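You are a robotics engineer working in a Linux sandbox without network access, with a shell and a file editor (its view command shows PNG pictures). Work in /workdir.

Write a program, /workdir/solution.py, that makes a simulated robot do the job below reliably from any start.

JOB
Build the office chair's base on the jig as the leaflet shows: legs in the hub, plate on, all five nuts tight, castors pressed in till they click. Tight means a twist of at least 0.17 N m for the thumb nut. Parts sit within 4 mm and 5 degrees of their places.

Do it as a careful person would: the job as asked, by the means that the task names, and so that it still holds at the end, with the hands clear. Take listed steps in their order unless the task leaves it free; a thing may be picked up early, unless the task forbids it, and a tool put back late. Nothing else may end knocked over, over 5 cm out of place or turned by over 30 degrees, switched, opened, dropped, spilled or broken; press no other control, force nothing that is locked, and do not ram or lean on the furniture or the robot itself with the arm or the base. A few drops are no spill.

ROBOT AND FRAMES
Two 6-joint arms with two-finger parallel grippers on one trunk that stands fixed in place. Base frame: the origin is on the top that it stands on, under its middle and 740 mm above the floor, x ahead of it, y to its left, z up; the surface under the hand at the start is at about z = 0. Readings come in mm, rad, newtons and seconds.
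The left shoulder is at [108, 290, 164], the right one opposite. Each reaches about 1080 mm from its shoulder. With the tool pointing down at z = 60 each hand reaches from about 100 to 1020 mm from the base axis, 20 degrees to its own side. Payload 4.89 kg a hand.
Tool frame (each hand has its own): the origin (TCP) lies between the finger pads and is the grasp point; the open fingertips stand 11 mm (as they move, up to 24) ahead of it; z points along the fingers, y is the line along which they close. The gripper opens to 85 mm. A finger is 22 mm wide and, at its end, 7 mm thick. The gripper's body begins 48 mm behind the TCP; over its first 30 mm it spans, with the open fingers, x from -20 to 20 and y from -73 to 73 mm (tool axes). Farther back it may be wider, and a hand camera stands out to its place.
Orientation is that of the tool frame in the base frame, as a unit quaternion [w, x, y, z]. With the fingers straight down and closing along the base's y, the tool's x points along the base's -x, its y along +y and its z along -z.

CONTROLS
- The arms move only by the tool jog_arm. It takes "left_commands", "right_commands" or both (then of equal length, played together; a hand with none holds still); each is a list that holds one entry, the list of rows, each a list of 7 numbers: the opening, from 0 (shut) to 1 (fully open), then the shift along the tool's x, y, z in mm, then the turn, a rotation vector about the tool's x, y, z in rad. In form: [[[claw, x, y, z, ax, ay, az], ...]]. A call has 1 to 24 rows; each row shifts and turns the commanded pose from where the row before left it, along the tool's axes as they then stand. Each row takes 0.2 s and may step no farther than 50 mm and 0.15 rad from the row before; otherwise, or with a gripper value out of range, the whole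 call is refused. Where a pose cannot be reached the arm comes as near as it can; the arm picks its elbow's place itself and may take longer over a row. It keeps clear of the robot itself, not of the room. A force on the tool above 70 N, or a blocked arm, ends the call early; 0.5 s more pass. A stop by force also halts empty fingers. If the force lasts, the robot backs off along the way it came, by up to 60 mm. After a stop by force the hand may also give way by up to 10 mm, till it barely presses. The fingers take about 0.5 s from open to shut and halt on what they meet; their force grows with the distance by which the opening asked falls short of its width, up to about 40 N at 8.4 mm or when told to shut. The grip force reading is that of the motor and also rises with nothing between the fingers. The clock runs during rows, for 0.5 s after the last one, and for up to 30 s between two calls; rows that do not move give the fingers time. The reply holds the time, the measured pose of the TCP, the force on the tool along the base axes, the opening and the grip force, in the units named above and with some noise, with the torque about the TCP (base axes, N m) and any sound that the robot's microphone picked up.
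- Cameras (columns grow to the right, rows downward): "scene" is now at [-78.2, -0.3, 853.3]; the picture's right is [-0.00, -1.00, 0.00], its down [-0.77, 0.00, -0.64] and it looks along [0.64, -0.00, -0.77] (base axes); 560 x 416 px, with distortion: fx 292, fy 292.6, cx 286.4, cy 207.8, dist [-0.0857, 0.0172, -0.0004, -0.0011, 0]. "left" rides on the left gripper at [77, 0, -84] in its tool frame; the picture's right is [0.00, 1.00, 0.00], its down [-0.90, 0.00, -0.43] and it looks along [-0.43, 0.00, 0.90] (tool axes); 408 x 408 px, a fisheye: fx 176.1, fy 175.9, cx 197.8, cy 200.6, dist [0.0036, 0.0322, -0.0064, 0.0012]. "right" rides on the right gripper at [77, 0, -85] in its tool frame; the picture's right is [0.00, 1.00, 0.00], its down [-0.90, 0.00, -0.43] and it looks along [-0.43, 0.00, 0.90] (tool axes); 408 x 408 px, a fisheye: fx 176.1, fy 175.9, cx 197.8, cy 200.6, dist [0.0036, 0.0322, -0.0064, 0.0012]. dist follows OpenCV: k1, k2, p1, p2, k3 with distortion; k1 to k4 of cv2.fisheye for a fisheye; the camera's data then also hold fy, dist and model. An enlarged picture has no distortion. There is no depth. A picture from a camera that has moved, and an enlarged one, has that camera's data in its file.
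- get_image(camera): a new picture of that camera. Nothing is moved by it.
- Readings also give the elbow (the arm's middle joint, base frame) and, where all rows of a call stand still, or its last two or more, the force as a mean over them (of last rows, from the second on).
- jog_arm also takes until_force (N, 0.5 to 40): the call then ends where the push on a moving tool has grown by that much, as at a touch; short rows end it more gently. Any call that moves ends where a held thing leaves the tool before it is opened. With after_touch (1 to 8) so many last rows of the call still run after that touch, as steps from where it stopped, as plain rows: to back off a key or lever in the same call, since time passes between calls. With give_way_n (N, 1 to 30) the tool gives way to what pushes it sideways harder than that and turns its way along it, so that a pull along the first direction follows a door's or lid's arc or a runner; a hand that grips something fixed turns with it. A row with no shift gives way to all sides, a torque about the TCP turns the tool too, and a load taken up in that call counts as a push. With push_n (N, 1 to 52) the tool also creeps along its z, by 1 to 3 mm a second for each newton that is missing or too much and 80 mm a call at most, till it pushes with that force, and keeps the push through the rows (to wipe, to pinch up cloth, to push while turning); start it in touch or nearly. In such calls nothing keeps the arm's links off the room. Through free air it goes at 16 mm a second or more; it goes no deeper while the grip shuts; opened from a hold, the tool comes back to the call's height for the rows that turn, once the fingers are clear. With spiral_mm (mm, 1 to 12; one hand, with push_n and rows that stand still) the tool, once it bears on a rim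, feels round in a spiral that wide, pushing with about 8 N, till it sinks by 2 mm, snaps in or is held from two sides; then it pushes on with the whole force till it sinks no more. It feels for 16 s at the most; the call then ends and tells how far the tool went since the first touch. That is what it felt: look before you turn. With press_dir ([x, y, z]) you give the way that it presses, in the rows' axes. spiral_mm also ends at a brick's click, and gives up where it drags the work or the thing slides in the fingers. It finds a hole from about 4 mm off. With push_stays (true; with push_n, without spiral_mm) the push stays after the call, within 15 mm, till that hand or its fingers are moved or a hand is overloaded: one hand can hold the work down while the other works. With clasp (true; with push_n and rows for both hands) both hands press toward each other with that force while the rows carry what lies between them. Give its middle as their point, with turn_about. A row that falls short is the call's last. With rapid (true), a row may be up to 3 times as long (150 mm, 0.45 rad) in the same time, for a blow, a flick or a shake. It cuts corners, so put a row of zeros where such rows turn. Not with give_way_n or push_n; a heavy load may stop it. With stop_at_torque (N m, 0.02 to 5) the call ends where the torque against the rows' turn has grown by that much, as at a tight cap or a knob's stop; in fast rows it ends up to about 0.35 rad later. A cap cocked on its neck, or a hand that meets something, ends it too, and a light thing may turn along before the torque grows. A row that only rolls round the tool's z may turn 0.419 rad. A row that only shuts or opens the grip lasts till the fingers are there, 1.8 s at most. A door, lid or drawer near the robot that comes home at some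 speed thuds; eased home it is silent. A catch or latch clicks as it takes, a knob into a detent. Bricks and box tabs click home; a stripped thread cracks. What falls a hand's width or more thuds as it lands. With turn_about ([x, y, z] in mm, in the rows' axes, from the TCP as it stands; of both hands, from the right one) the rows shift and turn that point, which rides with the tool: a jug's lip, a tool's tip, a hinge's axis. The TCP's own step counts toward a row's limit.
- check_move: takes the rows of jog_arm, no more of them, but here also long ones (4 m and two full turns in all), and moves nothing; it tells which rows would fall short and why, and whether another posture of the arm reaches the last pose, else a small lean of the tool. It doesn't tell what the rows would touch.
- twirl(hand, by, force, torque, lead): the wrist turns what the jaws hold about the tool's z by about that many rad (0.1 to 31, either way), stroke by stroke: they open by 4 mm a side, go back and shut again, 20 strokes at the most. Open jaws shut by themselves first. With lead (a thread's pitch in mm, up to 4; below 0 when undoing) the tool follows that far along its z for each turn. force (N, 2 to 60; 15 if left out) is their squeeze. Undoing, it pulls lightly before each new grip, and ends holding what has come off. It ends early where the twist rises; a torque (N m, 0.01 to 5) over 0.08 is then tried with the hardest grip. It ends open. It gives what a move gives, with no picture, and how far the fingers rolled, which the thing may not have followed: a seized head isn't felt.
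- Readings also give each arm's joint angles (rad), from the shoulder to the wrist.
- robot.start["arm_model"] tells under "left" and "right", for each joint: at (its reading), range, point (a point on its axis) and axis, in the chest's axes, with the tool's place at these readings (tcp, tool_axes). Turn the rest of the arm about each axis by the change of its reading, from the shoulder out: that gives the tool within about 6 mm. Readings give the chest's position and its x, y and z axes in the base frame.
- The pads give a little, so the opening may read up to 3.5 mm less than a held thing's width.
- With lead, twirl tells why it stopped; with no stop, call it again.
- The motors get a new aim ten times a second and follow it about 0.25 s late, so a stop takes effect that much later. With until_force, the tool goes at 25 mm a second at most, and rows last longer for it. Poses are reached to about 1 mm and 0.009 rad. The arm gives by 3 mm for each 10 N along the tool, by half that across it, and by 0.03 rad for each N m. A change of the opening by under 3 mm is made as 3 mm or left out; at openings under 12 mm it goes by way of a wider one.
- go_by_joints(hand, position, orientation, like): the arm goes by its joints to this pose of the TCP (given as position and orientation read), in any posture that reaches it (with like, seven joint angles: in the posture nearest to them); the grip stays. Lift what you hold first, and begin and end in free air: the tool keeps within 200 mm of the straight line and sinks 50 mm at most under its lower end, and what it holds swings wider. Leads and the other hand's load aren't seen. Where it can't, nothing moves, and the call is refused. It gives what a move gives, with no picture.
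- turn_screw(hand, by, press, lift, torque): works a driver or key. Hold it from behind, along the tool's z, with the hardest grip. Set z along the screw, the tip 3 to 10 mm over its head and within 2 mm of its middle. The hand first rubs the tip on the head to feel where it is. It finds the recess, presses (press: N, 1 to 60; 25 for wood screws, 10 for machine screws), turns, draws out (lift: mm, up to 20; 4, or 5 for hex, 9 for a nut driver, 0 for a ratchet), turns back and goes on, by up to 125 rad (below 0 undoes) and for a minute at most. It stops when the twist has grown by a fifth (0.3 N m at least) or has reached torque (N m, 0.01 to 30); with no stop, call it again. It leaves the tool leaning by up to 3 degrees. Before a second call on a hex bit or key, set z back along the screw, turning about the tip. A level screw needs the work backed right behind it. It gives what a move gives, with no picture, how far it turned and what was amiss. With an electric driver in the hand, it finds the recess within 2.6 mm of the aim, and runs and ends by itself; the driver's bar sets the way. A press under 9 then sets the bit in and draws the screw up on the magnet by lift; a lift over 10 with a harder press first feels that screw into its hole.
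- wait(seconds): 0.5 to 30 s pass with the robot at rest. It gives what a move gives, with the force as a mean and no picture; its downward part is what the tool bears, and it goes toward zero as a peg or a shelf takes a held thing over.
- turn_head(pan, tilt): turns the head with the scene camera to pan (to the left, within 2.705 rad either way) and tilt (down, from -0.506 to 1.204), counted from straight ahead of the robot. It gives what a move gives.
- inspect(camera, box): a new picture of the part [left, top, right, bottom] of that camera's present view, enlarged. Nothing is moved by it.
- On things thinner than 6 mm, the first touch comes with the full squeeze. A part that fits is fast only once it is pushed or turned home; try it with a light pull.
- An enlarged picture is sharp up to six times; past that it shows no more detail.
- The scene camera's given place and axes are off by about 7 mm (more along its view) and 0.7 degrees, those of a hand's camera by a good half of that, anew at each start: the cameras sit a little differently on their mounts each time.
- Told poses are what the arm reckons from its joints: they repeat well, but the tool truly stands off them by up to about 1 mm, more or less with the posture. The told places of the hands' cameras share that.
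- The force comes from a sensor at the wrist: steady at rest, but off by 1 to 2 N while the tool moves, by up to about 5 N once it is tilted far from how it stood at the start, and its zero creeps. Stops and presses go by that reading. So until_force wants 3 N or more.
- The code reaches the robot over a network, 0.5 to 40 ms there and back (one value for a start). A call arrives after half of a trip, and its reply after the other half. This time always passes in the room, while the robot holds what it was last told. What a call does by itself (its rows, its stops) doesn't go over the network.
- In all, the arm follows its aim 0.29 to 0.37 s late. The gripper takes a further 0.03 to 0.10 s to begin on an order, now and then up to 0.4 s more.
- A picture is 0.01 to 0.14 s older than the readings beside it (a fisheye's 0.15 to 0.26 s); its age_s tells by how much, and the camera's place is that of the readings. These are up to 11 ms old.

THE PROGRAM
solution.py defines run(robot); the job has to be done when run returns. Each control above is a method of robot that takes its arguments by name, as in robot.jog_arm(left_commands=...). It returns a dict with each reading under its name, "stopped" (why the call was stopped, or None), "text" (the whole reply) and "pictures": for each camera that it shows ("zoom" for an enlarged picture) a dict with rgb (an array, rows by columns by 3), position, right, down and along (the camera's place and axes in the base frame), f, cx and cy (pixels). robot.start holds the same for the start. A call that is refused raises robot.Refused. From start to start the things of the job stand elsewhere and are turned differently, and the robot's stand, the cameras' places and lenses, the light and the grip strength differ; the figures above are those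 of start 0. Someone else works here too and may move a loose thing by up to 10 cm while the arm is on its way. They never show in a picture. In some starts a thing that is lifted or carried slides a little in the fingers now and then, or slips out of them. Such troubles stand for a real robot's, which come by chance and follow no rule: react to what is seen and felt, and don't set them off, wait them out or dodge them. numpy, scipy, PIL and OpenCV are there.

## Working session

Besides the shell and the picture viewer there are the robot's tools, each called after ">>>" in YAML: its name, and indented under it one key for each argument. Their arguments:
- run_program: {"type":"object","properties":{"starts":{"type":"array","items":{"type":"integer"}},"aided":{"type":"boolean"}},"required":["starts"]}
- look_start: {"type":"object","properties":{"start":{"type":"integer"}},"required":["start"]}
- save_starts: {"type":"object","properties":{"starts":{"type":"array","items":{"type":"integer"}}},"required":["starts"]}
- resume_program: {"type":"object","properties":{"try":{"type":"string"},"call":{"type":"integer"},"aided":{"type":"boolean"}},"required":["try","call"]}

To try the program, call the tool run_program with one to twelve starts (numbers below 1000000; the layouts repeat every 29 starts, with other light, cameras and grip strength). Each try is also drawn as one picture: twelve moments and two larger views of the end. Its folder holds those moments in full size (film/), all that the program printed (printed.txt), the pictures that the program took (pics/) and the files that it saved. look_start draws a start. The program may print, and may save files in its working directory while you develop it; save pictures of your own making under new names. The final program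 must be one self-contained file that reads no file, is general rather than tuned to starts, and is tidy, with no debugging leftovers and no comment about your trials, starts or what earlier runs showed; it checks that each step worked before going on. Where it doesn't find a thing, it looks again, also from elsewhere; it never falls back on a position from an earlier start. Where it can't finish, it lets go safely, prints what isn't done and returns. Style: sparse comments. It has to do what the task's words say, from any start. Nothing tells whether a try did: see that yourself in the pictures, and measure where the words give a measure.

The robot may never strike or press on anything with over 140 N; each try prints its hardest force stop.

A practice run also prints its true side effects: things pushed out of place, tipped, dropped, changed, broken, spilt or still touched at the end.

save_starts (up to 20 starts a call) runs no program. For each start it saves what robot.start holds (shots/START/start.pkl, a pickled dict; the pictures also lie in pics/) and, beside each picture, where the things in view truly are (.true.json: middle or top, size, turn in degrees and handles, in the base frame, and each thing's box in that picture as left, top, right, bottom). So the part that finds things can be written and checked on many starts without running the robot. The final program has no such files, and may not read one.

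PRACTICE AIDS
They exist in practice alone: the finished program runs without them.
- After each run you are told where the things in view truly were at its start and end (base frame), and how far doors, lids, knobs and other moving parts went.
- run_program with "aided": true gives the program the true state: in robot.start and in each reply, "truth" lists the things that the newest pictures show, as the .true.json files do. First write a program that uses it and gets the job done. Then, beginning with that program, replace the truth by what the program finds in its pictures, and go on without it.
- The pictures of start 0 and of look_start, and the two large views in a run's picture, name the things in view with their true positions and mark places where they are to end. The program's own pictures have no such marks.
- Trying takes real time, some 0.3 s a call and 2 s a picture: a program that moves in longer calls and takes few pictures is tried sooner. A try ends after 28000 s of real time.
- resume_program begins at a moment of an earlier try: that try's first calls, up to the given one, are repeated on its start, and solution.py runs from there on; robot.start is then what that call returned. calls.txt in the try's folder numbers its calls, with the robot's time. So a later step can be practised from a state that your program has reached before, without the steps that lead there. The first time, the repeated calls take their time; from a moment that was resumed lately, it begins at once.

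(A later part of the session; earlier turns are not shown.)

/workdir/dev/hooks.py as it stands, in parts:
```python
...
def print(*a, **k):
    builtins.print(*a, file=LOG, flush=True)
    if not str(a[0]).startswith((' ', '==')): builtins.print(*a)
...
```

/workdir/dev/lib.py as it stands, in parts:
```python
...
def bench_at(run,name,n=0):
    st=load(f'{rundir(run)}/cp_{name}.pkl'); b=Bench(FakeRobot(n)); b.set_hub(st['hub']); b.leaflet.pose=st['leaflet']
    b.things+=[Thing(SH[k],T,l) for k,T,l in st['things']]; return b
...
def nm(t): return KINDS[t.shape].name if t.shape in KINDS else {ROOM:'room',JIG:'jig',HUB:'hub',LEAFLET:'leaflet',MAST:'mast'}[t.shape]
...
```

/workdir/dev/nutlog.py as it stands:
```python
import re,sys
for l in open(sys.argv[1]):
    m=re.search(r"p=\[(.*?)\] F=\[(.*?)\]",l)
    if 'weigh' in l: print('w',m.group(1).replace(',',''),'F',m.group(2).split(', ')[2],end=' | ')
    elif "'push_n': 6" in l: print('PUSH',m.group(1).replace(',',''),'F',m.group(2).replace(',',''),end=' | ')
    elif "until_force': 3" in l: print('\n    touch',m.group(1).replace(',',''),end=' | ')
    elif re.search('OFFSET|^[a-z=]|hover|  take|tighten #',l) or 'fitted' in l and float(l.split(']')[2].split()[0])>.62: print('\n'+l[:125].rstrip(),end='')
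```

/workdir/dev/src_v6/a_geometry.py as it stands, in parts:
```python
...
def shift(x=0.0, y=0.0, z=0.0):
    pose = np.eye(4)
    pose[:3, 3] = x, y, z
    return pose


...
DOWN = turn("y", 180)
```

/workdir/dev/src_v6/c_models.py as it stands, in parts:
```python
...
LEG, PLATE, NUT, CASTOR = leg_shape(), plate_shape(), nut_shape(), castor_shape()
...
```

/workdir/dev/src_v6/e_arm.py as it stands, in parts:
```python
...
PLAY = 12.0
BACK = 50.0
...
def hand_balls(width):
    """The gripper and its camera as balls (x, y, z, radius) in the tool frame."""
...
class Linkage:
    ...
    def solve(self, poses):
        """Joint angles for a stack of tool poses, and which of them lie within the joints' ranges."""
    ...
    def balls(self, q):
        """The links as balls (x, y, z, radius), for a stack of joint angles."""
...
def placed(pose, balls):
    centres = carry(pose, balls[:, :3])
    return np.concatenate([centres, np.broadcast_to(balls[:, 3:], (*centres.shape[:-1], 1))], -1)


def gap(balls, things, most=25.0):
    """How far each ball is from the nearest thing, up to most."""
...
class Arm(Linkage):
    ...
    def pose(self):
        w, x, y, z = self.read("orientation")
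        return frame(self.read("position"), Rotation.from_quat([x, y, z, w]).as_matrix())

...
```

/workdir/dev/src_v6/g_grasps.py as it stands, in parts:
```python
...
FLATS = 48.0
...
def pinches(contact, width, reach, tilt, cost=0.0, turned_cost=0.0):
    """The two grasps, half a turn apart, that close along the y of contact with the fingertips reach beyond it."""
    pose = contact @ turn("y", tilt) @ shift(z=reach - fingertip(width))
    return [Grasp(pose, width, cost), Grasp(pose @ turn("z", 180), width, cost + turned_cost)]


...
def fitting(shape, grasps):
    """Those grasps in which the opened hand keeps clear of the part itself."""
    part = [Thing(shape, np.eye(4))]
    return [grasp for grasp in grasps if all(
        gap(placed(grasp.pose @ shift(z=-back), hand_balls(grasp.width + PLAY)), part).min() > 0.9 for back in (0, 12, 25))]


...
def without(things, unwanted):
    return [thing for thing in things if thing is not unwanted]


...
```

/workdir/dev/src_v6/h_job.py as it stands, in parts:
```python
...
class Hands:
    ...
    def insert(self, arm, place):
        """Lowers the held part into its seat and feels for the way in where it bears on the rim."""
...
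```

```bash
cd /workdir; grep -l OFFSET runs/*/log.txt dev/*.py; for f in $(grep -l OFFSET runs/*/log.txt); do echo; echo "--- $f"; python3 dev/nutlog.py $f | grep -v "fitted\|  take\|==" | cut -c1-175 | head -48; done; awk '/^== thumb nut 5/,/^== castor 1/' runs/039_start12/log.txt | grep -v "recognise\|study" | cut -c1-200 | head -70
```

```text
runs/030_start14/log.txt
runs/031_start14/log.txt
runs/032_start14/log.txt
dev/e30.py
dev/nutlog.py

--- runs/030_start14/log.txt

    hover plate [221] [-0.7 -0.3  0.  -0.   0.  -0.4] 0.45 -1 | est-true [-1.1 -0.7 -0.5] yaw 162.0 tilt 0
    OFFSET [1.  2.4 0. ]
    touch 713.2 82.6 102.1 | PUSH 713.9 82.2 101.7 F 0.8 -1.1 4.8 | w 714.1 82.1 101.7 F 5.3 | w 714.2 82.7 101.7 F 2.0 | 
    touch 714.7 82.9 102.1 | PUSH 716.1 81.2 101.9 F 0.0 -1.1 4.9 | w 715.9 81.4 101.9 F 5.6 | w 715.3 81.8 102.0 F 1.7 | 
thumb nut 1: the thumb nut does not lie in its seat
    hover plate [260] [ 0.8 -0.2  0.1 -0.  -0.  -0.4] 0.91 24 | est-true [ 0.4 -0.6 -0.4] yaw 162.0 tilt 0
    OFFSET [ 0.6 -2.5  0. ]
    touch 712.8 76.1 102.6 | PUSH 712.6 75.2 102.5 F -4.3 -1.7 5.9 | w 712.9 75.5 102.5 F 5.9 | w 713.1 75.5 102.5 F 2.3 | 
thumb nut 1: the thumb nut does not lie in its seat
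    hover plate [293] [ 0.2  0.7  0.  -0.  -0.  -0.1] 0.84 20 | est-true [-0.2  0.3 -0.5] yaw 162.0 tilt 0
    OFFSET [2.3 1.1 0. ]
    touch 711.2 78.4 102.6 | PUSH 710.8 78.3 102.1 F -3.7 -3.1 6.0 | w 710.7 78.3 102.1 F 5.9 | w 710.7 78.2 102.1 F 0.1 | 
  tighten #303
    hover plate [326] [ 0.6 -0.7  0.1 -0.  -0.   0.2] 0.58 8 | est-true [ 0.2 -1.1 -0.4] yaw 162.0 tilt 0
    OFFSET [-1.8  1.9  0. ]
    touch 604.1 48.5 103.4 | PUSH 605.9 48.3 103.4 F 1.3 0.8 5.3 | w 605.9 48.3 103.4 F 5.5 | w 604.3 49.1 103.2 F 0.0 | 
thumb nut 2: the thumb nut does not lie in its seat
    hover plate [369] [ 0.4  0.   0.   0.  -0.   0. ] 0.77 11 | est-true [-0.  -0.3 -0.5] yaw 162.0 tilt 0
    OFFSET [2.  1.6 0. ]
    touch 620.5 40.3 102.9 | PUSH 618.8 36.9 102.8 F 0.0 0.4 6.3 | w 618.8 36.9 102.8 F 6.4 | w 617.6 36.8 102.9 F -1.1 | 
thumb nut 2: the thumb nut does not lie in its seat
    OFFSET [0.1 2.6 0. ]
thumb nut 2: the thumb nut is no longer where it was
    OFFSET [-2.5 -0.6  0. ]
    hover plate [454] [-1.   0.6 -0.1  0.   0.  -0.1] 0.86 31 | est-true [-1.4  0.2 -0.6] yaw 162.0 tilt 0
    OFFSET [-1.6  2.   0. ]
    touch 596.1 63.3 97.0 | PUSH 600.2 65.2 97.5 F 2.3 2.2 2.9 | w 600.1 65.1 97.5 F 3.2 | w 600.2 64.2 97.4 F -1.2 | 
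thumb nut 2: the thumb nut does not lie in its seat
thumb nut 2: the thumb nut is no longer where it was
thumb nut 2: there is no way to take a thumb nut to its seat
    OFFSET [ 0.3 -2.6  0. ]
    hover plate [566] [ 0.3 -0.4  0.1  0.  -0.  -0.1] 0.82 28 | est-true [-0.1 -0.8 -0.4] yaw 162.0 tilt 0
    OFFSET [-2.5 -0.8  0. ]
    touch 591.8 31.1 97.7 | PUSH 589.8 33.3 98.0 F -1.0 -2.4 3.4 | w 589.7 33.4 98.0 F 3.8 | w 589.4 34.2 97.9 F 0.0 | 
thumb nut 2: the thumb nut does not lie in its seat
    OFFSET [ 0.1 -2.6  0. ]
    hover plate [619] [ 0.2  3.3  0.2  0.  -0.   0.1] 0.68 11 | est-true [-0.2  2.9 -0.3] yaw 162.0 tilt 0
    OFFSET [2.1 1.6 0. ]
    touch 604.8 28.4 99.3 | PUSH 600.4 29.9 99.3 F 1.2 0.3 5.6 | w 600.3 29.9 99.3 F 5.7 | w 599.8 30.7 99.2 F -1.1 | 
thumb nut 2: the thumb nut does not lie in its seat
    OFFSET [-2.1 -1.5  0. ]
thumb nut 2: the right arm was stopped: stopped in row 6 (right hand): the held thing left the tool; the commanded pose is no
thumb nut 2: there is no way to take a thumb nut to its seat
thumb nut 2: there is no way to take a thumb nut to its seat
thumb nut 2: there is no way to take a thumb nut to its seat

--- runs/031_start14/log.txt

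    hover plate [221] [ 0.9 -0.4  0.1 -0.  -0.  -0.4] 0.89 23 | est-true [ 0.5 -0.8 -0.4] yaw 162.0 tilt 0
    OFFSET [1.  2.4 0. ]w 711.1 81.2 109.8 F -0.5 | 
    touch 710.6 78.6 102.8 | PUSH 710.9 78.8 102.4 F -4.7 -7.2 5.4 | w 710.8 78.8 102.5 F -10.4 | 
  tighten #231
    hover plate [255] [ 0.4 -0.2  0.1 -0.  -0.   0.3] 0.49 2 | est-true [ 0.  -0.6 -0.4] yaw 162.0 tilt 0
    OFFSET [ 0.6 -2.5  0. ]w 607.9 42.8 108.4 F -0.5 | 
    touch 608.5 45.0 102.7 | PUSH 609.4 43.9 102.4 F 2.0 4.7 5.2 | w 609.5 43.9 102.5 F -12.3 | 
  tighten #265
thumb nut 3: the left arm was stopped: stopped in row 21 (left hand): the held thing left the tool; the commanded pose is now
    hover plate [304] [ 0.3 -1.   0.1 -0.  -0.  -0.3] 0.84 21 | est-true [-0.1 -1.3 -0.4] yaw 162.0 tilt 0
    OFFSET [2.3 1.1 0. ]w 712.2 13.2 109.2 F -0.6 | 
    touch 710.3 12.5 103.5 | PUSH 710.7 12.3 103.1 F -8.4 -2.2 5.4 | w 710.7 12.3 103.2 F -9.3 | 
  tighten #314

--- runs/032_start14/log.txt

    hover plate [221] [ 0.7 -0.2  0.1 -0.  -0.  -0.5] 0.91 21 | est-true [ 0.3 -0.6 -0.4] yaw 162.0 tilt 0
    OFFSET [1.7 4.1 0. ]w 714.0 82.6 108.5 F -1.1 | 
    touch 714.0 82.4 102.5 | PUSH 714.2 82.3 102.6 F -2.1 0.8 7.5 | w 714.3 82.2 106.3 F -0.9 | w 714.8 83.3 108.2 F -1.9 | 
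    touch 714.9 83.1 102.5 | PUSH 716.3 82.4 102.5 F 0.4 -1.3 6.6 | w 715.6 83.0 106.0 F -1.5 | w 714.9 84.7 108.6 F -1.1 | 
    touch 714.7 84.4 102.5 | PUSH 715.7 84.1 102.7 F 0.4 -0.2 4.8 | w 715.0 83.8 105.8 F -0.8 | w 713.5 84.4 108.8 F -0.8 | 
    touch 713.6 84.6 102.7 | PUSH 714.1 84.7 102.7 F 1.4 0.3 7.6 | w 712.9 84.2 106.3 F -0.9 | w 712.5 83.1 108.7 F -1.1 | 
    touch 712.6 83.3 102.7 | PUSH 713.5 83.4 102.6 F -2.3 1.4 7.9 | w 713.1 82.7 106.4 F -0.9 | w 712.5 81.3 107.9 F -1.0 | 
    touch 712.3 81.5 102.6 | PUSH 713.7 81.4 102.5 F -1.3 0.1 7.6 | w 712.7 81.1 106.2 F -1.6 | w 714.9 81.4 107.6 F -1.3 | 
    touch 715.2 81.4 102.4 | PUSH 715.8 81.5 102.8 F 1.5 -1.3 5.4 | w 715.4 81.2 106.3 F -0.5 | w 717.2 83.0 108.9 F -1.1 | 
    touch 717.3 82.7 102.5 | PUSH 717.8 82.7 102.5 F 1.4 -0.8 5.1 | w 717.7 82.8 106.5 F -1.3 | w 716.3 84.9 107.9 F -1.4 | 
    touch 716.4 84.4 102.7 | PUSH 717.1 84.3 102.8 F 1.0 -1.1 4.5 | w 716.9 84.9 105.8 F -0.8 | w 715.1 85.5 109.0 F -1.1 | 
    touch 714.8 85.6 102.6 | PUSH 716.0 85.1 102.5 F 0.4 -1.3 7.0 | w 715.2 85.4 105.8 F -1.7 | w 712.9 86.1 108.5 F -1.1 | 
    touch 712.7 86.2 102.5 | PUSH 713.7 85.9 102.7 F 0.8 0.1 7.5 | w 713.1 86.4 105.9 F -0.9 | w 711.1 85.0 109.1 F -1.1 | 
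    touch 711.2 84.9 102.6 | PUSH 712.4 84.2 102.7 F 1.0 -1.7 6.9 | w 711.2 84.5 106.2 F -1.3 | w 710.7 82.3 108.7 F -1.4 | 
    touch 710.4 82.5 102.8 | PUSH 711.4 82.4 102.6 F 0.7 -0.7 4.3 | w 711.2 82.4 106.1 F -1.2 | w 710.7 81.0 108.6 F -1.2 | 
    touch 710.5 81.1 102.6 | PUSH 711.1 78.8 102.1 F -3.4 -4.8 5.1 | w 711.2 78.8 102.1 F -9.0 | 
  tighten #309
    hover plate [332] [ 0.4 -0.   0.1 -0.  -0.   0.2] 0.48 1 | est-true [ 0.  -0.4 -0.4] yaw 162.0 tilt 0
    OFFSET [ 1.1 -4.4  0. ]w 608.6 41.1 108.7 F 0.5 | 
    touch 608.6 41.4 104.3 | PUSH 609.8 40.5 104.5 F -2.3 0.8 5.3 | w 608.9 41.2 108.1 F -0.8 | w 610.3 40.4 108.9 F -0.4 | 
    touch 610.4 40.4 104.1 | PUSH 611.5 40.2 104.4 F -1.7 -1.4 6.3 | w 611.2 40.5 108.8 F 0.2 | w 609.4 42.9 108.5 F -0.9 | 
    touch 609.3 43.0 104.1 | PUSH 609.6 41.9 104.3 F -1.7 0.9 6.1 | w 609.7 42.7 107.9 F -0.6 | w 607.6 42.8 109.4 F -0.9 | 
    touch 607.4 42.5 104.3 | PUSH 607.9 41.8 104.1 F -2.3 0.9 6.0 | w 607.8 42.9 108.9 F -0.6 | w 606.2 40.9 108.1 F -0.3 | 
    touch 606.0 40.8 104.3 | PUSH 606.8 40.3 104.1 F -2.3 0.6 5.4 | w 606.9 40.2 108.1 F -0.6 | w 607.1 40.4 109.9 F -0.9 | 
    touch 607.1 39.3 104.4 | PUSH 607.3 39.0 104.4 F -1.8 0.3 6.2 | w 607.2 40.0 108.5 F -0.6 | w 609.6 39.4 108.4 F -0.7 | 
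    touch 610.0 39.6 104.2 | PUSH 609.9 38.7 104.3 F -1.8 0.0 6.1 | w 609.8 38.8 108.4 F -0.8 | w 611.7 41.3 109.0 F -1.2 | 
    touch 611.5 41.3 104.3 | PUSH 612.1 40.6 104.3 F -1.0 -2.0 6.4 | w 611.8 40.9 108.1 F -0.9 | w 611.5 43.0 109.0 F -0.4 | 
    touch 611.4 42.9 104.4 | PUSH 612.1 42.7 104.1 F -1.8 0.0 5.5 | w 611.9 43.3 108.8 F -1.2 | w 609.4 44.0 108.3 F -0.8 | 
    touch 608.6 44.9 103.5 | PUSH 609.0 44.4 103.4 F -1.0 0.1 4.2 | w 609.0 44.3 103.5 F -16.4 | 
  tighten #396
thumb nut 3: the left arm was stopped: stopped in row 10 (left hand): the held thing left the tool; the commanded pose is now
    hover plate [435] [ 0.8 -0.2  0.1 -0.  -0.   0.1] 0.84 20 | est-true [ 0.4 -0.5 -0.4] yaw 162.0 tilt 0
    OFFSET [4. 2. 0.]w 715.8 14.5 108.9 F 0.1 | 
    touch 715.9 14.3 103.4 | PUSH 716.9 13.9 103.3 F -1.2 0.3 6.2 | w 715.5 14.4 107.0 F -1.0 | w 718.1 13.7 109.1 F -0.7 | 
    touch 718.4 13.8 103.2 | PUSH 718.9 13.1 103.3 F 1.4 -0.8 5.6 | w 718.5 13.3 106.6 F -0.8 | w 716.5 15.4 109.5 F -1.3 | 
    touch 716.6 15.6 103.2 | PUSH 717.4 14.9 103.5 F 1.1 -1.4 5.2 | w 717.1 15.0 107.1 F -1.3 | w 714.6 15.8 108.6 F -1.3 | 
    touch 714.8 15.9 103.5 | PUSH 715.3 15.6 103.4 F 1.2 -1.2 5.4 | w 715.0 15.8 106.7 F -0.5 | w 713.2 13.3 108.8 F -1.0 | 
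    touch 713.3 13.4 103.5 | PUSH 711.8 11.2 102.6 F -9.4 -4.6 6.2 | w 711.8 11.1 102.6 F -7.4 | 
  tighten #469
    hover plate [495] [-0.6 -0.9  0.  -0.  -0.  -0.1] 0.54 4 | est-true [-1.  -1.3 -0.5] yaw 162.0 tilt 0
    OFFSET [-3.1  3.3  0. ]w 648.9 111.0 116.0 F -0.3 | 
    touch 649.1 111.0 108.9 | PUSH 652.2 109.6 108.9 F -1.2 -0.1 6.4 | w 651.5 109.5 113.8 F -1.0 | w 650.5 111.1 115.1 F -0.6 | 
    touch 650.5 110.9 108.8 | PUSH 653.7 108.9 108.7 F -0.8 -0.8 6.0 | w 652.4 108.4 112.5 F -1.1 | w 650.6 113.0 116.3 F -0.4 | PUSH 654.5 112.6 102.8 F 1.3 2.7 5.8 | w 654.0
    touch 646.4 112.1 108.6 | PUSH 650.1 110.3 108.8 F -1.2 1.3 5.6 | w 649.6 110.0 112.8 F -1.2 | w 646.7 111.1 116.5 F -0.7 | 
    touch 647.1 111.2 108.8 | PUSH 649.5 109.3 108.7 F -1.2 -0.9 6.0 | w 649.4 109.5 113.5 F -1.4 | w 647.7 109.5 115.2 F -0.2 | 
    touch 648.1 109.4 108.7 | PUSH 650.8 107.9 108.6 F -2.3 0.2 6.4 | w 650.2 107.9 112.8 F -0.7 | w 649.7 109.8 116.4 F -0.2 | 
    touch 650.0 109.6 108.9 | PUSH 653.3 107.8 108.9 F -0.6 -1.0 4.8 | w 652.3 108.0 113.8 F -1.1 | w 651.8 111.6 115.9 F -0.6 | 
== thumb nut 5 call 507 t=1490.9 real 1470 missing [0, 0, 0, 0]
  make_room #507 cost 16.8
  take #513 right thumb nut at [ 637.2 -400.3   10.6] cost 28.5 w 24 g [-0.   0.  -6.7] ypr [112.5  -0.    0. ] to table [ 535.4 -549.5   21. ] ypr [ -0.   0. 180.]
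    glance nut [515] [-0.2  0.5  0.2  0.2  0.   0.1] 0.66 16 | est-true [-0.   0.2 -0.2] yaw -52.0 tilt 180
    grip #517 w=24.3 F=[0.5, -0.1, -0.4] T=[0.02, 0.06, -0.01]
   -> width 24.3
  set_down #518 
    fitted nut [521] [ 0.3  0.3 -0.2  0.2 -0.1  2.3] 0.61 9 | est-true [0.  0.5 0.4] yaw -67.0 tilt 177
    fitted nut [521] [ 0.2  0.1 -0.1  0.2 -0.2  1.6] 0.69 14 | est-true [-0.1  0.3  0.5] yaw -67.0 tilt 177
    fitted nut [521] [ 0.4 -0.  -0.   0.   0.6 -3.5] 0.67 12 | est-true [0.2 0.2 0.6] yaw -67.0 tilt 177
    fitted nut [523] [-0.1 -0.1  0.1  0.3 -0.1  2.6] 0.62 10 | est-true [0.3 0.1 0.3] yaw -81.0 tilt 177
    fitted nut [523] [ 0.2 -0.3 -0.  -0.2  0.3 -3.2] 0.57 7 | est-true [ 0.6 -0.   0.2] yaw -81.0 tilt 177
    fitted nut [523] [ 0.1 -0.3  0.1  0.3 -0.   3.2] 0.59 7 | est-true [ 0.5 -0.1  0.3] yaw -81.0 tilt 177
    fitted nut [523] [-0.3 -0.8 -0.9 -2.9 -2.1  4. ] 0.67 12 | est-true [ 3.9  4.8 -9.7] yaw -81.0 tilt 177
    fitted nut [523] [-0.4 -0.9 -0.8 -2.8 -2.3 -1.2] 0.58 8 | est-true [ 3.9  4.7 -9.5] yaw -81.0 tilt 177
    fitted nut [523] [-0.3 -0.8 -1.  -3.7 -0.9 -0.1] 0.71 17 | est-true [ 4.   4.8 -9.7] yaw -81.0 tilt 177
    fitted nut [523] [-0.5 -0.9  0.9 -0.4 -0.4  7.9] 0.83 17 | est-true [ 0.2 -0.2  1.2] yaw -81.0 tilt 177
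    fitted nut [523] [-0.6 -0.9  1.2  0.6  0.1 -6.5] 0.81 17 | est-true [ 0.1 -0.1  1.5] yaw -81.0 tilt 177
    fitted nut [523] [-0.5 -1.   1.1 -0.6  0.1 -1.7] 0.84 23 | est-true [ 0.2 -0.3  1.4] yaw -81.0 tilt 177
    fitted nut [523] [ 1.7  2.  -2.2 -1.3 -0.9  5.4] 0.78 12 | est-true [-0.8 -1.8  4.2] yaw -81.0 tilt 177
    fitted nut [523] [ 1.6  1.9 -2.1 -1.3 -1.2 -4.4] 0.72 10 | est-true [-1.  -1.9  4.3] yaw -81.0 tilt 177
    fitted nut [523] [ 1.9  2.2 -2.6 -2.  -0.5 -1.9] 0.90 21 | est-true [-0.7 -1.6  3.8] yaw -81.0 tilt 177
    fitted nut [523] [ 1.3  1.3 -2.   6.6  4.7  3.7] 0.66 5 | est-true [ 3.3  3.7 -7.8] yaw -81.0 tilt 177
    fitted nut [523] [ 0.6  0.7 -0.5  4.8  6.6 -2. ] 0.54 0 | est-true [ 2.6  3.1 -6.3] yaw -81.0 tilt 177
    fitted nut [523] [ 0.7  0.7 -0.3  8.5  3.2  0.2] 0.65 8 | est-true [ 2.7  3.1 -6.1] yaw -81.0 tilt 177
    fitted nut [525] [-0.4 -0.3  0.1 -0.1  0.2  0.1] 0.84 25 | est-true [ 0.3 -0.4  1.3] yaw -67.0 tilt 175
    fitted nut [525] [-0.3 -0.4  0.1 -0.4  0.6 12. ] 0.79 15 | est-true [ 0.4 -0.5  1.3] yaw -67.0 tilt 175
    fitted nut [525] [ -0.5  -0.3   0.2   0.1  -0.5 -11.8] 0.77 12 | est-true [ 0.2 -0.4  1.4] yaw -67.0 tilt 175
    #526 t=1533.5 jog_arm {'until_force': 4} p=[536.5, -546.9, 28.8] F=[0.6, -0.2, -0.3] w=24.3 g=50.5 ['stopped in row 12 (right hand): TOUCH']
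  make_room #528 cost 19.3
  take #533 right thumb nut at [ 535.5 -550.2   10.7] cost 20.4 w 24 g [15.7  0.  -4.4] ypr [180.  55.  -0.] to table [ 667.7 -276.    23.6] ypr [-60. -90.   0.]
    glance nut [536] [ 0.7  0.6 -0.4  0.2 -0.1 -0.3] 0.85 32 | est-true [ 0.2  0.4 -0.7] yaw -67.0 tilt 180
    grip #538 w=22.7 F=[0.0, -0.3, 0.0] T=[0.04, 0.06, -0.07]
   -> width 22.7
  set_down #539 
    fitted nut [543] [ 0.7 -0.6  0.6  0.5  0.  -0.4] 0.94 27 | est-true [ 0.7 -1.3  0.5] yaw 31.0 tilt 89
    fitted nut [543] [ 0.8  0.1  0.3 -1.5 -0.4  1.5] 0.72 15 | est-true [ 0.8 -0.7  0.2] yaw 31.0 tilt 89
    fitted nut [543] [ 0.3 -0.4  0.4  2.1 -0.6 -2.1] 0.71 14 | est-true [ 0.3 -1.1  0.3] yaw 31.0 tilt 89
    #544 t=1573.5 jog_arm {'until_force': 4} p=[669.3, -279.5, 39.2] F=[0.5, -1.6, 0.0] w=22.7 g=51.3 ['stopped in row 12 (right hand): TOUCH']
  take #552 right thumb nut at [ 662.  -266.1   23. ] cost 5.4 w 24 g [17.8  0.  27.5] ypr [  0.  55. 180.] to seat [ 697.4 -159.8   70.3] ypr [-108.1    0.     0. ]
    glance nut [554] [-0.2 -0.1 -0.  -0.   0.3 -0. ] 0.52 4 | est-true [-0.2 -0.2 -0. ] yaw 31.0 tilt 90
    glance nut [554] [ 0.  -0.3 -2.1  0.6  2.3  0.6] 0.72 11 | est-true [ 0.1 -0.4 -2.1] yaw 31.0 tilt 90
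    glance nut [554] [-0.7 -0.4 -0.7  0.3  3.2  1.2] 0.63 9 | est-true [-0.6 -0.5 -0.7] yaw 31.0 tilt 90
    glance nut [554] [-0.6 -0.3 -1.6  0.1  3.3 -0.7] 0.61 5 | est-true [-0.6 -0.5 -1.7] yaw 31.0 tilt 90
    grip #556 w=22.4 F=[1.8, -0.2, -0.5] T=[0.01, 0.17, -0.08]
   -> width 22.4
  start_thread #557 
    fitted nut [560] [-0.4  0.5  0.3 -0.1  0.   0.1] 0.80 15 | est-true [ 0.3  2.  -1.5] yaw -40.0 tilt 1
    fitted nut [560] [-0.5  0.4  0.3 -0.1  0.   0.1] 0.83 17 | est-true [ 0.3  1.9 -1.5] yaw -40.0 tilt 1
    fitted nut [560] [-0.5  0.4  0.3  0.2 -0.   0.4] 0.87 19 | est-true [ 0.2  1.9 -1.6] yaw -40.0 tilt 1
thumb nut 5: the thumb nut has slid too far in the fingers
  lay_down #560 
    #565 t=1617.7 jog_arm {'until_force': 4} p=[631.9, -401.4, 33.8] F=[0.2, -0.6, -0.4] w=22.4 g=50.7 ['stopped in row 15 (right hand): TOUCH']
  look_at #567 [ 632.7 -401.6    0. ] 300
  take #575 right thumb nut at [ 627.8 -406.2   11.3] cost 12.5 w 24 g [21.7  0.  15. ] ypr [  0. -90.   0.] to table [ 640.8 -390.5   11.6] ypr [ 60. -90.   0.]
    glance nut [578] [ 0.3  0.8  0.5  0.6 -0.   0.3] 0.52 4 | est-true [1.1 1.6 0.8] yaw 135.0 tilt 90
    glance nut [578] [ 0.6  1.6 -1.2 -0.5  1.8  3.5] 0.54 -1 | est-true [ 1.4  2.4 -0.9] yaw 135.0 tilt 90
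    glance nut [578] [ 0.7  0.9 -0.7 -2.2  2.2 -1.8] 0.46 -3 | est-true [ 1.5  1.7 -0.4] yaw 135.0 tilt 90
    glance nut [578] [ 0.8  1.5 -1.3 -1.5  1.9 -2.5] 0.67 10 | est-true [ 1.6  2.3 -0.9] yaw 135.0 tilt 90
    grip #580 w=23.7 F=[0.4, -0.6, -0.2] T=[0.09, 0.07, -0.01]
   -> width 23.7
  set_down #581 
    fitted nut [583] [-0.4 -0.7 -0.5  1.   0.1  0.8] 0.67 9 | est-true [ 1.3  2.1 -0.8] yaw 149.0 tilt 88
    fitted nut [583] [-0.4 -0.7 -0.4 -3.4 -0.8 -0.4] 0.57 4 | est-true [ 1.2  2.1 -0.7] yaw 149.0 tilt 88
    fitted nut [583] [-0.2 -0.8 -0.4 -0.9  0.4 -0.2] 0.66 10 | est-true [ 1.4  2.  -0.7] yaw 149.0 tilt 88
    fitted nut [585] [ 0.  -0.1 -0.3 -1.   0.4 -0.4] 0.76 14 | est-true [ 1.5  2.4 -1.6] yaw 150.0 tilt 88
    fitted nut [585] [-0.1 -0.  -0.4 -0.9  0.   0.8] 0.64 8 | est-true [ 1.4  2.4 -1.7] yaw 150.0 tilt 88
    fitted nut [585] [-0.2 -0.1 -0.2 -2.8  1.8 -0.5] 0.64 9 | est-true [ 1.3  2.4 -1.5] yaw 150.0 tilt 88
    #586 t=1654.3 jog_arm {'until_force': 4} p=[638.5, -405.6, 32.2] F=[0.3, -0.3, 0.1] w=23.7 g=50.7 ['stopped in row 13 (right hand): TOUCH']
  take #593 right thumb nut at [ 633.9 -401.1   10.3] cost 4.7 w 24 g [17.8  0.  27.5] ypr [180. -55. 180.] to seat [ 697.4 -159.8   70.3] ypr [-108.1    0.     0. ]
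```

```bash
cd /workdir; for f in runs/03[5-9]_start*/log.txt; do echo "$(basename $(dirname $f)): $(grep -v '^ \|^==' $f | sed 's/stopped in row [0-9]* ([a-z]* hand): //; s/; the commanded.*//; s/the [a-z]* arm was stopped: the held thing left the tool/DROP/' | uniq -c | tr -s ' ' | tr '\n' ';' | cut -c1-330)"; done
```

```text
035_start14:  1 NOW lean 11.01656760202723 | est-true [ 0.1 -0. 2.7] yaw 90.0 tilt 10; 1 TOPPLED lean 9.382356214773102 | est-true [0. 0.6 1.3] yaw 107.0 tilt 10;
036_start14:  1 leg 2: DROP; 1 NOW lean 92.43757119288159 | est-true [-0.3 0.5 3.9] yaw 92.0 tilt 90; 1 NOW lean 92.55163677276049 | est-true [-0.8 1.9 1.7] yaw 92.0 tilt 90; 1 topple2: a leg has to be moved but cannot be taken; 1 NOW lean 92.77822463992936 | est-true [-0.7 2.5 1.6] yaw 92.0 tilt 90; 1 topple2: a leg has to be moved but cann
037_start14:  1 NOW lean 9.461202863494487 | est-true [-0.3 0.2 0.6] yaw 90.0 tilt 10; 1 topple: a leg has to be moved but cannot be taken; 1 NOW lean 9.460084404186015 | est-true [-0.4 0.2 0.6] yaw 90.0 tilt 10; 1 topple: a leg has to be moved but cannot be taken; 1 NOW lean 9.494117404432512 | est-true [-0.4 0.1 0.2] yaw 90.0 tilt 10; 1 to
038_start14:  1 NOW up [-0.2 -0. 1. ] | est-true [-0.4 0.3 0.7] yaw 90.0 tilt 10; 1 NOW up [ 1. -0. -0.] | est-true [ 0.2 0.6 -0.6] yaw 1.0 tilt 90; 1 NOW up [-0. 1. -0.] | est-true [ 0.9 0.3 -0.5] yaw 62.0 tilt 90; 1 NOW up [-0.1 1. 0. ] | est-true [2.2 0.3 0.2] yaw 62.0 tilt 90; 1 NOW up [ 1. -0. -0.] | est-true [-1.5 0.7 -0.6] yaw -64.0 t
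039_start10:  1 clamp plate: the fingers did not close well on the clamp plate; 1 The base is built.;
039_start11:  1 leg 4: DROP; 1 The base is built.;
039_start12:  1 thumb nut 2: the thumb nut does not catch the thread; 1 thumb nut 5: the thumb nut has slid too far in the fingers; 1 The base is built.;
039_start13:  1 leg 2: DROP; 1 leg 3: DROP; 1 leg 5: DROP; 12 thumb nut 5: no thumb nut could be brought to its seat; 1 Not done: thumb nut 5, castor 1, castor 2, castor 3, castor 4, castor 5;
039_start15:  1 The base is built.;
039_start17:  1 thumb nut 1: the thumb nut does not catch the thread; 1 thumb nut 3: the fingers did not close well on the thumb nut; 1 The base is built.;
039_start2:  1 The base is built.;
039_start4:  1 thumb nut 3: the thumb nut is no longer where it was; 1 thumb nut 4: the fingers did not close well on the thumb nut; 1 The base is built.;
039_start5:  1 castor 3: the castor has rolled between the fingers; 1 The base is built.;
039_start7:  1 leg 3: the thumb nut is no longer where it was; 1 The base is built.;
039_start8:  1 thumb nut 1: the fingers did not close well on the thumb nut; 1 The base is built.;
039_start9:  1 The base is built.;
```

```bash
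cd /workdir/dev; cat > /tmp/a.py <<'E'
import sys; sys.path.insert(0,'/workdir/dev')
from lib import *
for s in (4,5,7,8,17):
    b=bench_at((39,s),'castor2',s)
    c=[t for t in b.things if t.shape is CASTOR and not t.loose][0]
    things=without(b.things,c); print(s,c.pose[:3,3])
    for arm in b.arms:
        out=[]
        for tilt in range(-90,91,5):
          for g in pinches(shift(12, 0, 35) @ DOWN, FLATS, 14, tilt):
            T=c.pose@g.pose
            M=np.array([shift(z=up)@T@shift(z=-back) for back,up in ((0,0),(BACK,0),(0,BACK),(BACK/2,0),(0,BACK/2))])
            q,ok=arm.solve(M)
            if not ok.all(): continue
            res=[]
            for t in things:
                A=arm.balls(q); Hn=placed(M,hand_balls(g.width+PLAY))
                ga=gap(A.reshape(-1,4),[t]).reshape(A.shape[:2]); gh=gap(Hn.reshape(-1,4),[t]).reshape(Hn.shape[:2])
                if ga.min()<6: res.append((nm(t),'arm',round(ga.min()),int(np.unravel_index(ga.argmin(),ga.shape)[1])))
                if gh.min()<3: res.append((nm(t),'hand',round(gh.min())))
            print('  ',arm.side,tilt,q[0],len(fitting(CASTOR,[g])),res)
E
python3 /tmp/a.py | head -70
```

```text
4 [966.4   -5.38  85.4 ]
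   left -55 [0.38 1.18 0.75 2.86 1.88 0.22] 1 [('leaflet', 'arm', -23, 6)]
   left -55 [ 0.38  1.18  0.75  2.86  1.88 -2.92] 1 [('leaflet', 'arm', -23, 6)]
   left -50 [0.37 1.17 0.71 2.72 1.85 0.24] 1 [('leaflet', 'arm', -19, 6)]
   left -50 [ 0.37  1.17  0.71  2.72  1.85 -2.9 ] 1 [('leaflet', 'arm', -19, 6)]
   left -45 [0.36 1.17 0.65 2.58 1.82 0.26] 1 [('leaflet', 'arm', -19, 6)]
   left -45 [ 0.36  1.17  0.65  2.58  1.82 -2.88] 1 [('leaflet', 'arm', -19, 6)]
   left -40 [0.36 1.19 0.56 2.42 1.8  0.28] 1 [('leaflet', 'arm', -21, 6)]
   left -40 [ 0.36  1.19  0.56  2.42  1.8  -2.86] 1 [('leaflet', 'arm', -21, 6)]
   left -35 [0.35 1.23 0.44 2.25 1.77 0.29] 1 [('leaflet', 'arm', -27, 6)]
   left -35 [ 0.35  1.23  0.44  2.25  1.77 -2.85] 1 [('leaflet', 'arm', -27, 6)]
   right -55 [0.36 1.17 0.79 2.88 1.87 0.21] 1 [('leaflet', 'arm', -23, 7)]
   right -55 [ 0.36  1.17  0.79  2.88  1.87 -2.93] 1 [('leaflet', 'arm', -23, 7)]
   right -50 [0.36 1.16 0.75 2.74 1.84 0.24] 1 [('leaflet', 'arm', -21, 7)]
   right -50 [ 0.36  1.16  0.75  2.74  1.84 -2.91] 1 [('leaflet', 'arm', -21, 7)]
   right -45 [0.35 1.16 0.69 2.6  1.82 0.25] 1 [('leaflet', 'arm', -20, 7)]
   right -45 [ 0.35  1.16  0.69  2.6   1.82 -2.89] 1 [('leaflet', 'arm', -20, 7)]
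   right -40 [0.34 1.17 0.61 2.45 1.79 0.27] 1 [('leaflet', 'arm', -19, 6)]
   right -40 [ 0.34  1.17  0.61  2.45  1.79 -2.87] 1 [('leaflet', 'arm', -19, 6)]
   right -35 [0.34 1.2  0.49 2.28 1.76 0.28] 1 [('leaflet', 'arm', -30, 6)]
   right -35 [ 0.34  1.2   0.49  2.28  1.76 -2.86] 1 [('leaflet', 'arm', -30, 6)]
5 [915.7  -54.36  84.61]
   left -55 [0.46 1.13 0.86 2.9  1.94 0.27] 1 [('leaflet', 'arm', -16, 5)]
   left -55 [ 0.46  1.13  0.86  2.9   1.94 -2.87] 1 [('leaflet', 'arm', -16, 5)]
   left -50 [0.45 1.12 0.83 2.77 1.91 0.3 ] 1 [('leaflet', 'arm', -12, 5)]
   left -50 [ 0.45  1.12  0.83  2.77  1.91 -2.84] 1 [('leaflet', 'arm', -12, 5)]
   left -45 [0.44 1.11 0.78 2.63 1.88 0.32] 1 [('leaflet', 'arm', -10, 5)]
   left -45 [ 0.44  1.11  0.78  2.63  1.88 -2.82] 1 [('leaflet', 'arm', -10, 5)]
   left -40 [0.43 1.12 0.71 2.48 1.84 0.34] 1 [('leaflet', 'arm', -10, 5)]
   left -40 [ 0.43  1.12  0.71  2.48  1.84 -2.8 ] 1 [('leaflet', 'arm', -10, 5)]
   left -35 [0.42 1.14 0.62 2.32 1.81 0.35] 1 [('leaflet', 'arm', -13, 5)]
   left -35 [ 0.42  1.14  0.62  2.32  1.81 -2.79] 1 [('leaflet', 'arm', -13, 5)]
   left -30 [0.42 1.18 0.49 2.15 1.77 0.36] 1 [('leaflet', 'arm', -18, 5)]
   left -30 [ 0.42  1.18  0.49  2.15  1.77 -2.78] 1 [('leaflet', 'arm', -18, 5)]
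   right -50 [0.32 0.98 1.12 2.94 1.82 0.21] 1 [('leaflet', 'arm', -3, 4)]
   right -50 [ 0.32  0.98  1.12  2.94  1.82 -2.93] 1 [('leaflet', 'arm', -3, 4)]
   right -45 [0.31 0.96 1.08 2.81 1.79 0.23] 1 [('leaflet', 'arm', 0, 4)]
   right -45 [ 0.31  0.96  1.08  2.81  1.79 -2.91] 1 [('leaflet', 'arm', 0, 4)]
   right -40 [0.31 0.96 1.03 2.66 1.77 0.24] 1 [('leaflet', 'arm', 0, 4)]
   right -40 [ 0.31  0.96  1.03  2.66  1.77 -2.9 ] 1 [('leaflet', 'arm', 0, 4)]
   right -35 [0.3  0.97 0.96 2.52 1.74 0.25] 1 [('leaflet', 'arm', -2, 4)]
   right -35 [ 0.3   0.97  0.96  2.52  1.74 -2.89] 1 [('leaflet', 'arm', -2, 4)]
   right -30 [0.3  0.98 0.88 2.36 1.72 0.26] 1 [('leaflet', 'arm', -7, 4)]
   right -30 [ 0.3   0.98  0.88  2.36  1.72 -2.88] 1 [('leaflet', 'arm', -7, 4)]
   right -25 [0.29 1.01 0.77 2.21 1.69 0.26] 1 [('leaflet', 'arm', -14, 4)]
   right -25 [ 0.29  1.01  0.77  2.21  1.69 -2.88] 1 [('leaflet', 'arm', -14, 4)]
   right -20 [0.28 1.06 0.65 2.04 1.67 0.27] 1 [('leaflet', 'arm', -25, 4)]
   right -20 [ 0.28  1.06  0.65  2.04  1.67 -2.88] 1 [('leaflet', 'arm', -25, 4)]
   right -15 [0.27 1.13 0.47 1.85 1.64 0.27] 1 [('leaflet', 'arm', -44, 4)]
   right -15 [ 0.27  1.13  0.47  1.85  1.64 -2.87] 1 [('leaflet', 'arm', -44, 4)]
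7 [1017.6    -6.89   86.4 ]
   left -60 [0.36 1.39 0.37 2.79 1.88 0.19] 1 [('leaflet', 'arm', -24, 7)]
   left -60 [ 0.36  1.39  0.37  2.79  1.88 -2.96] 1 [('leaflet', 'arm', -24, 7)]
   left -55 [0.36 1.39 0.33 2.65 1.86 0.21] 1 [('leaflet', 'arm', -22, 7)]
   left -55 [ 0.36  1.39  0.33  2.65  1.86 -2.93] 1 [('leaflet', 'arm', -22, 7)]
   right -60 [0.35 1.36 0.45 2.83 1.87 0.18] 1 [('leaflet', 'arm', -83, 7)]
   right -60 [ 0.35  1.36  0.45  2.83  1.87 -2.96] 1 [('leaflet', 'arm', -83, 7)]
   right -55 [0.34 1.35 0.41 2.69 1.85 0.2 ] 1 [('leaflet', 'arm', -81, 7)]
   right -55 [ 0.34  1.35  0.41  2.69  1.85 -2.94] 1 [('leaflet', 'arm', -81, 7)]
   right -50 [0.34 1.36 0.33 2.54 1.83 0.22] 1 [('leaflet', 'arm', -81, 7)]
   right -50 [ 0.34  1.36  0.33  2.54  1.83 -2.92] 1 [('leaflet', 'arm', -81, 7)]
8 [918.9  -53.83  85.67]
   left -55 [0.45 1.14 0.85 2.89 1.94 0.27] 1 [('leaflet', 'arm', -18, 5)]
   left -55 [ 0.45  1.14  0.85  2.89  1.94 -2.87] 1 [('leaflet', 'arm', -18, 5)]
   left -50 [0.45 1.12 0.81 2.76 1.91 0.3 ] 1 [('leaflet', 'arm', -14, 5)]
   left -50 [ 0.45  1.12  0.81  2.76  1.91 -2.84] 1 [('leaflet', 'arm', -14, 5)]
   left -45 [0.44 1.12 0.76 2.62 1.87 0.32] 1 [('leaflet', 'arm', -12, 5)]
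   left -45 [ 0.44  1.12  0.76  2.62  1.87 -2.82] 1 [('leaflet', 'arm', -12, 5)]
   left -40 [0.43 1.13 0.69 2.47 1.84 0.34] 1 [('leaflet', 'arm', -12, 5)]
   left -40 [ 0.43  1.13  0.69  2.47  1.84 -2.8 ] 1 [('leaflet', 'arm', -12, 5)]Exception ignored on flushing sys.stdout:
BrokenPipeError: [Errno 32] Broken pipe
```

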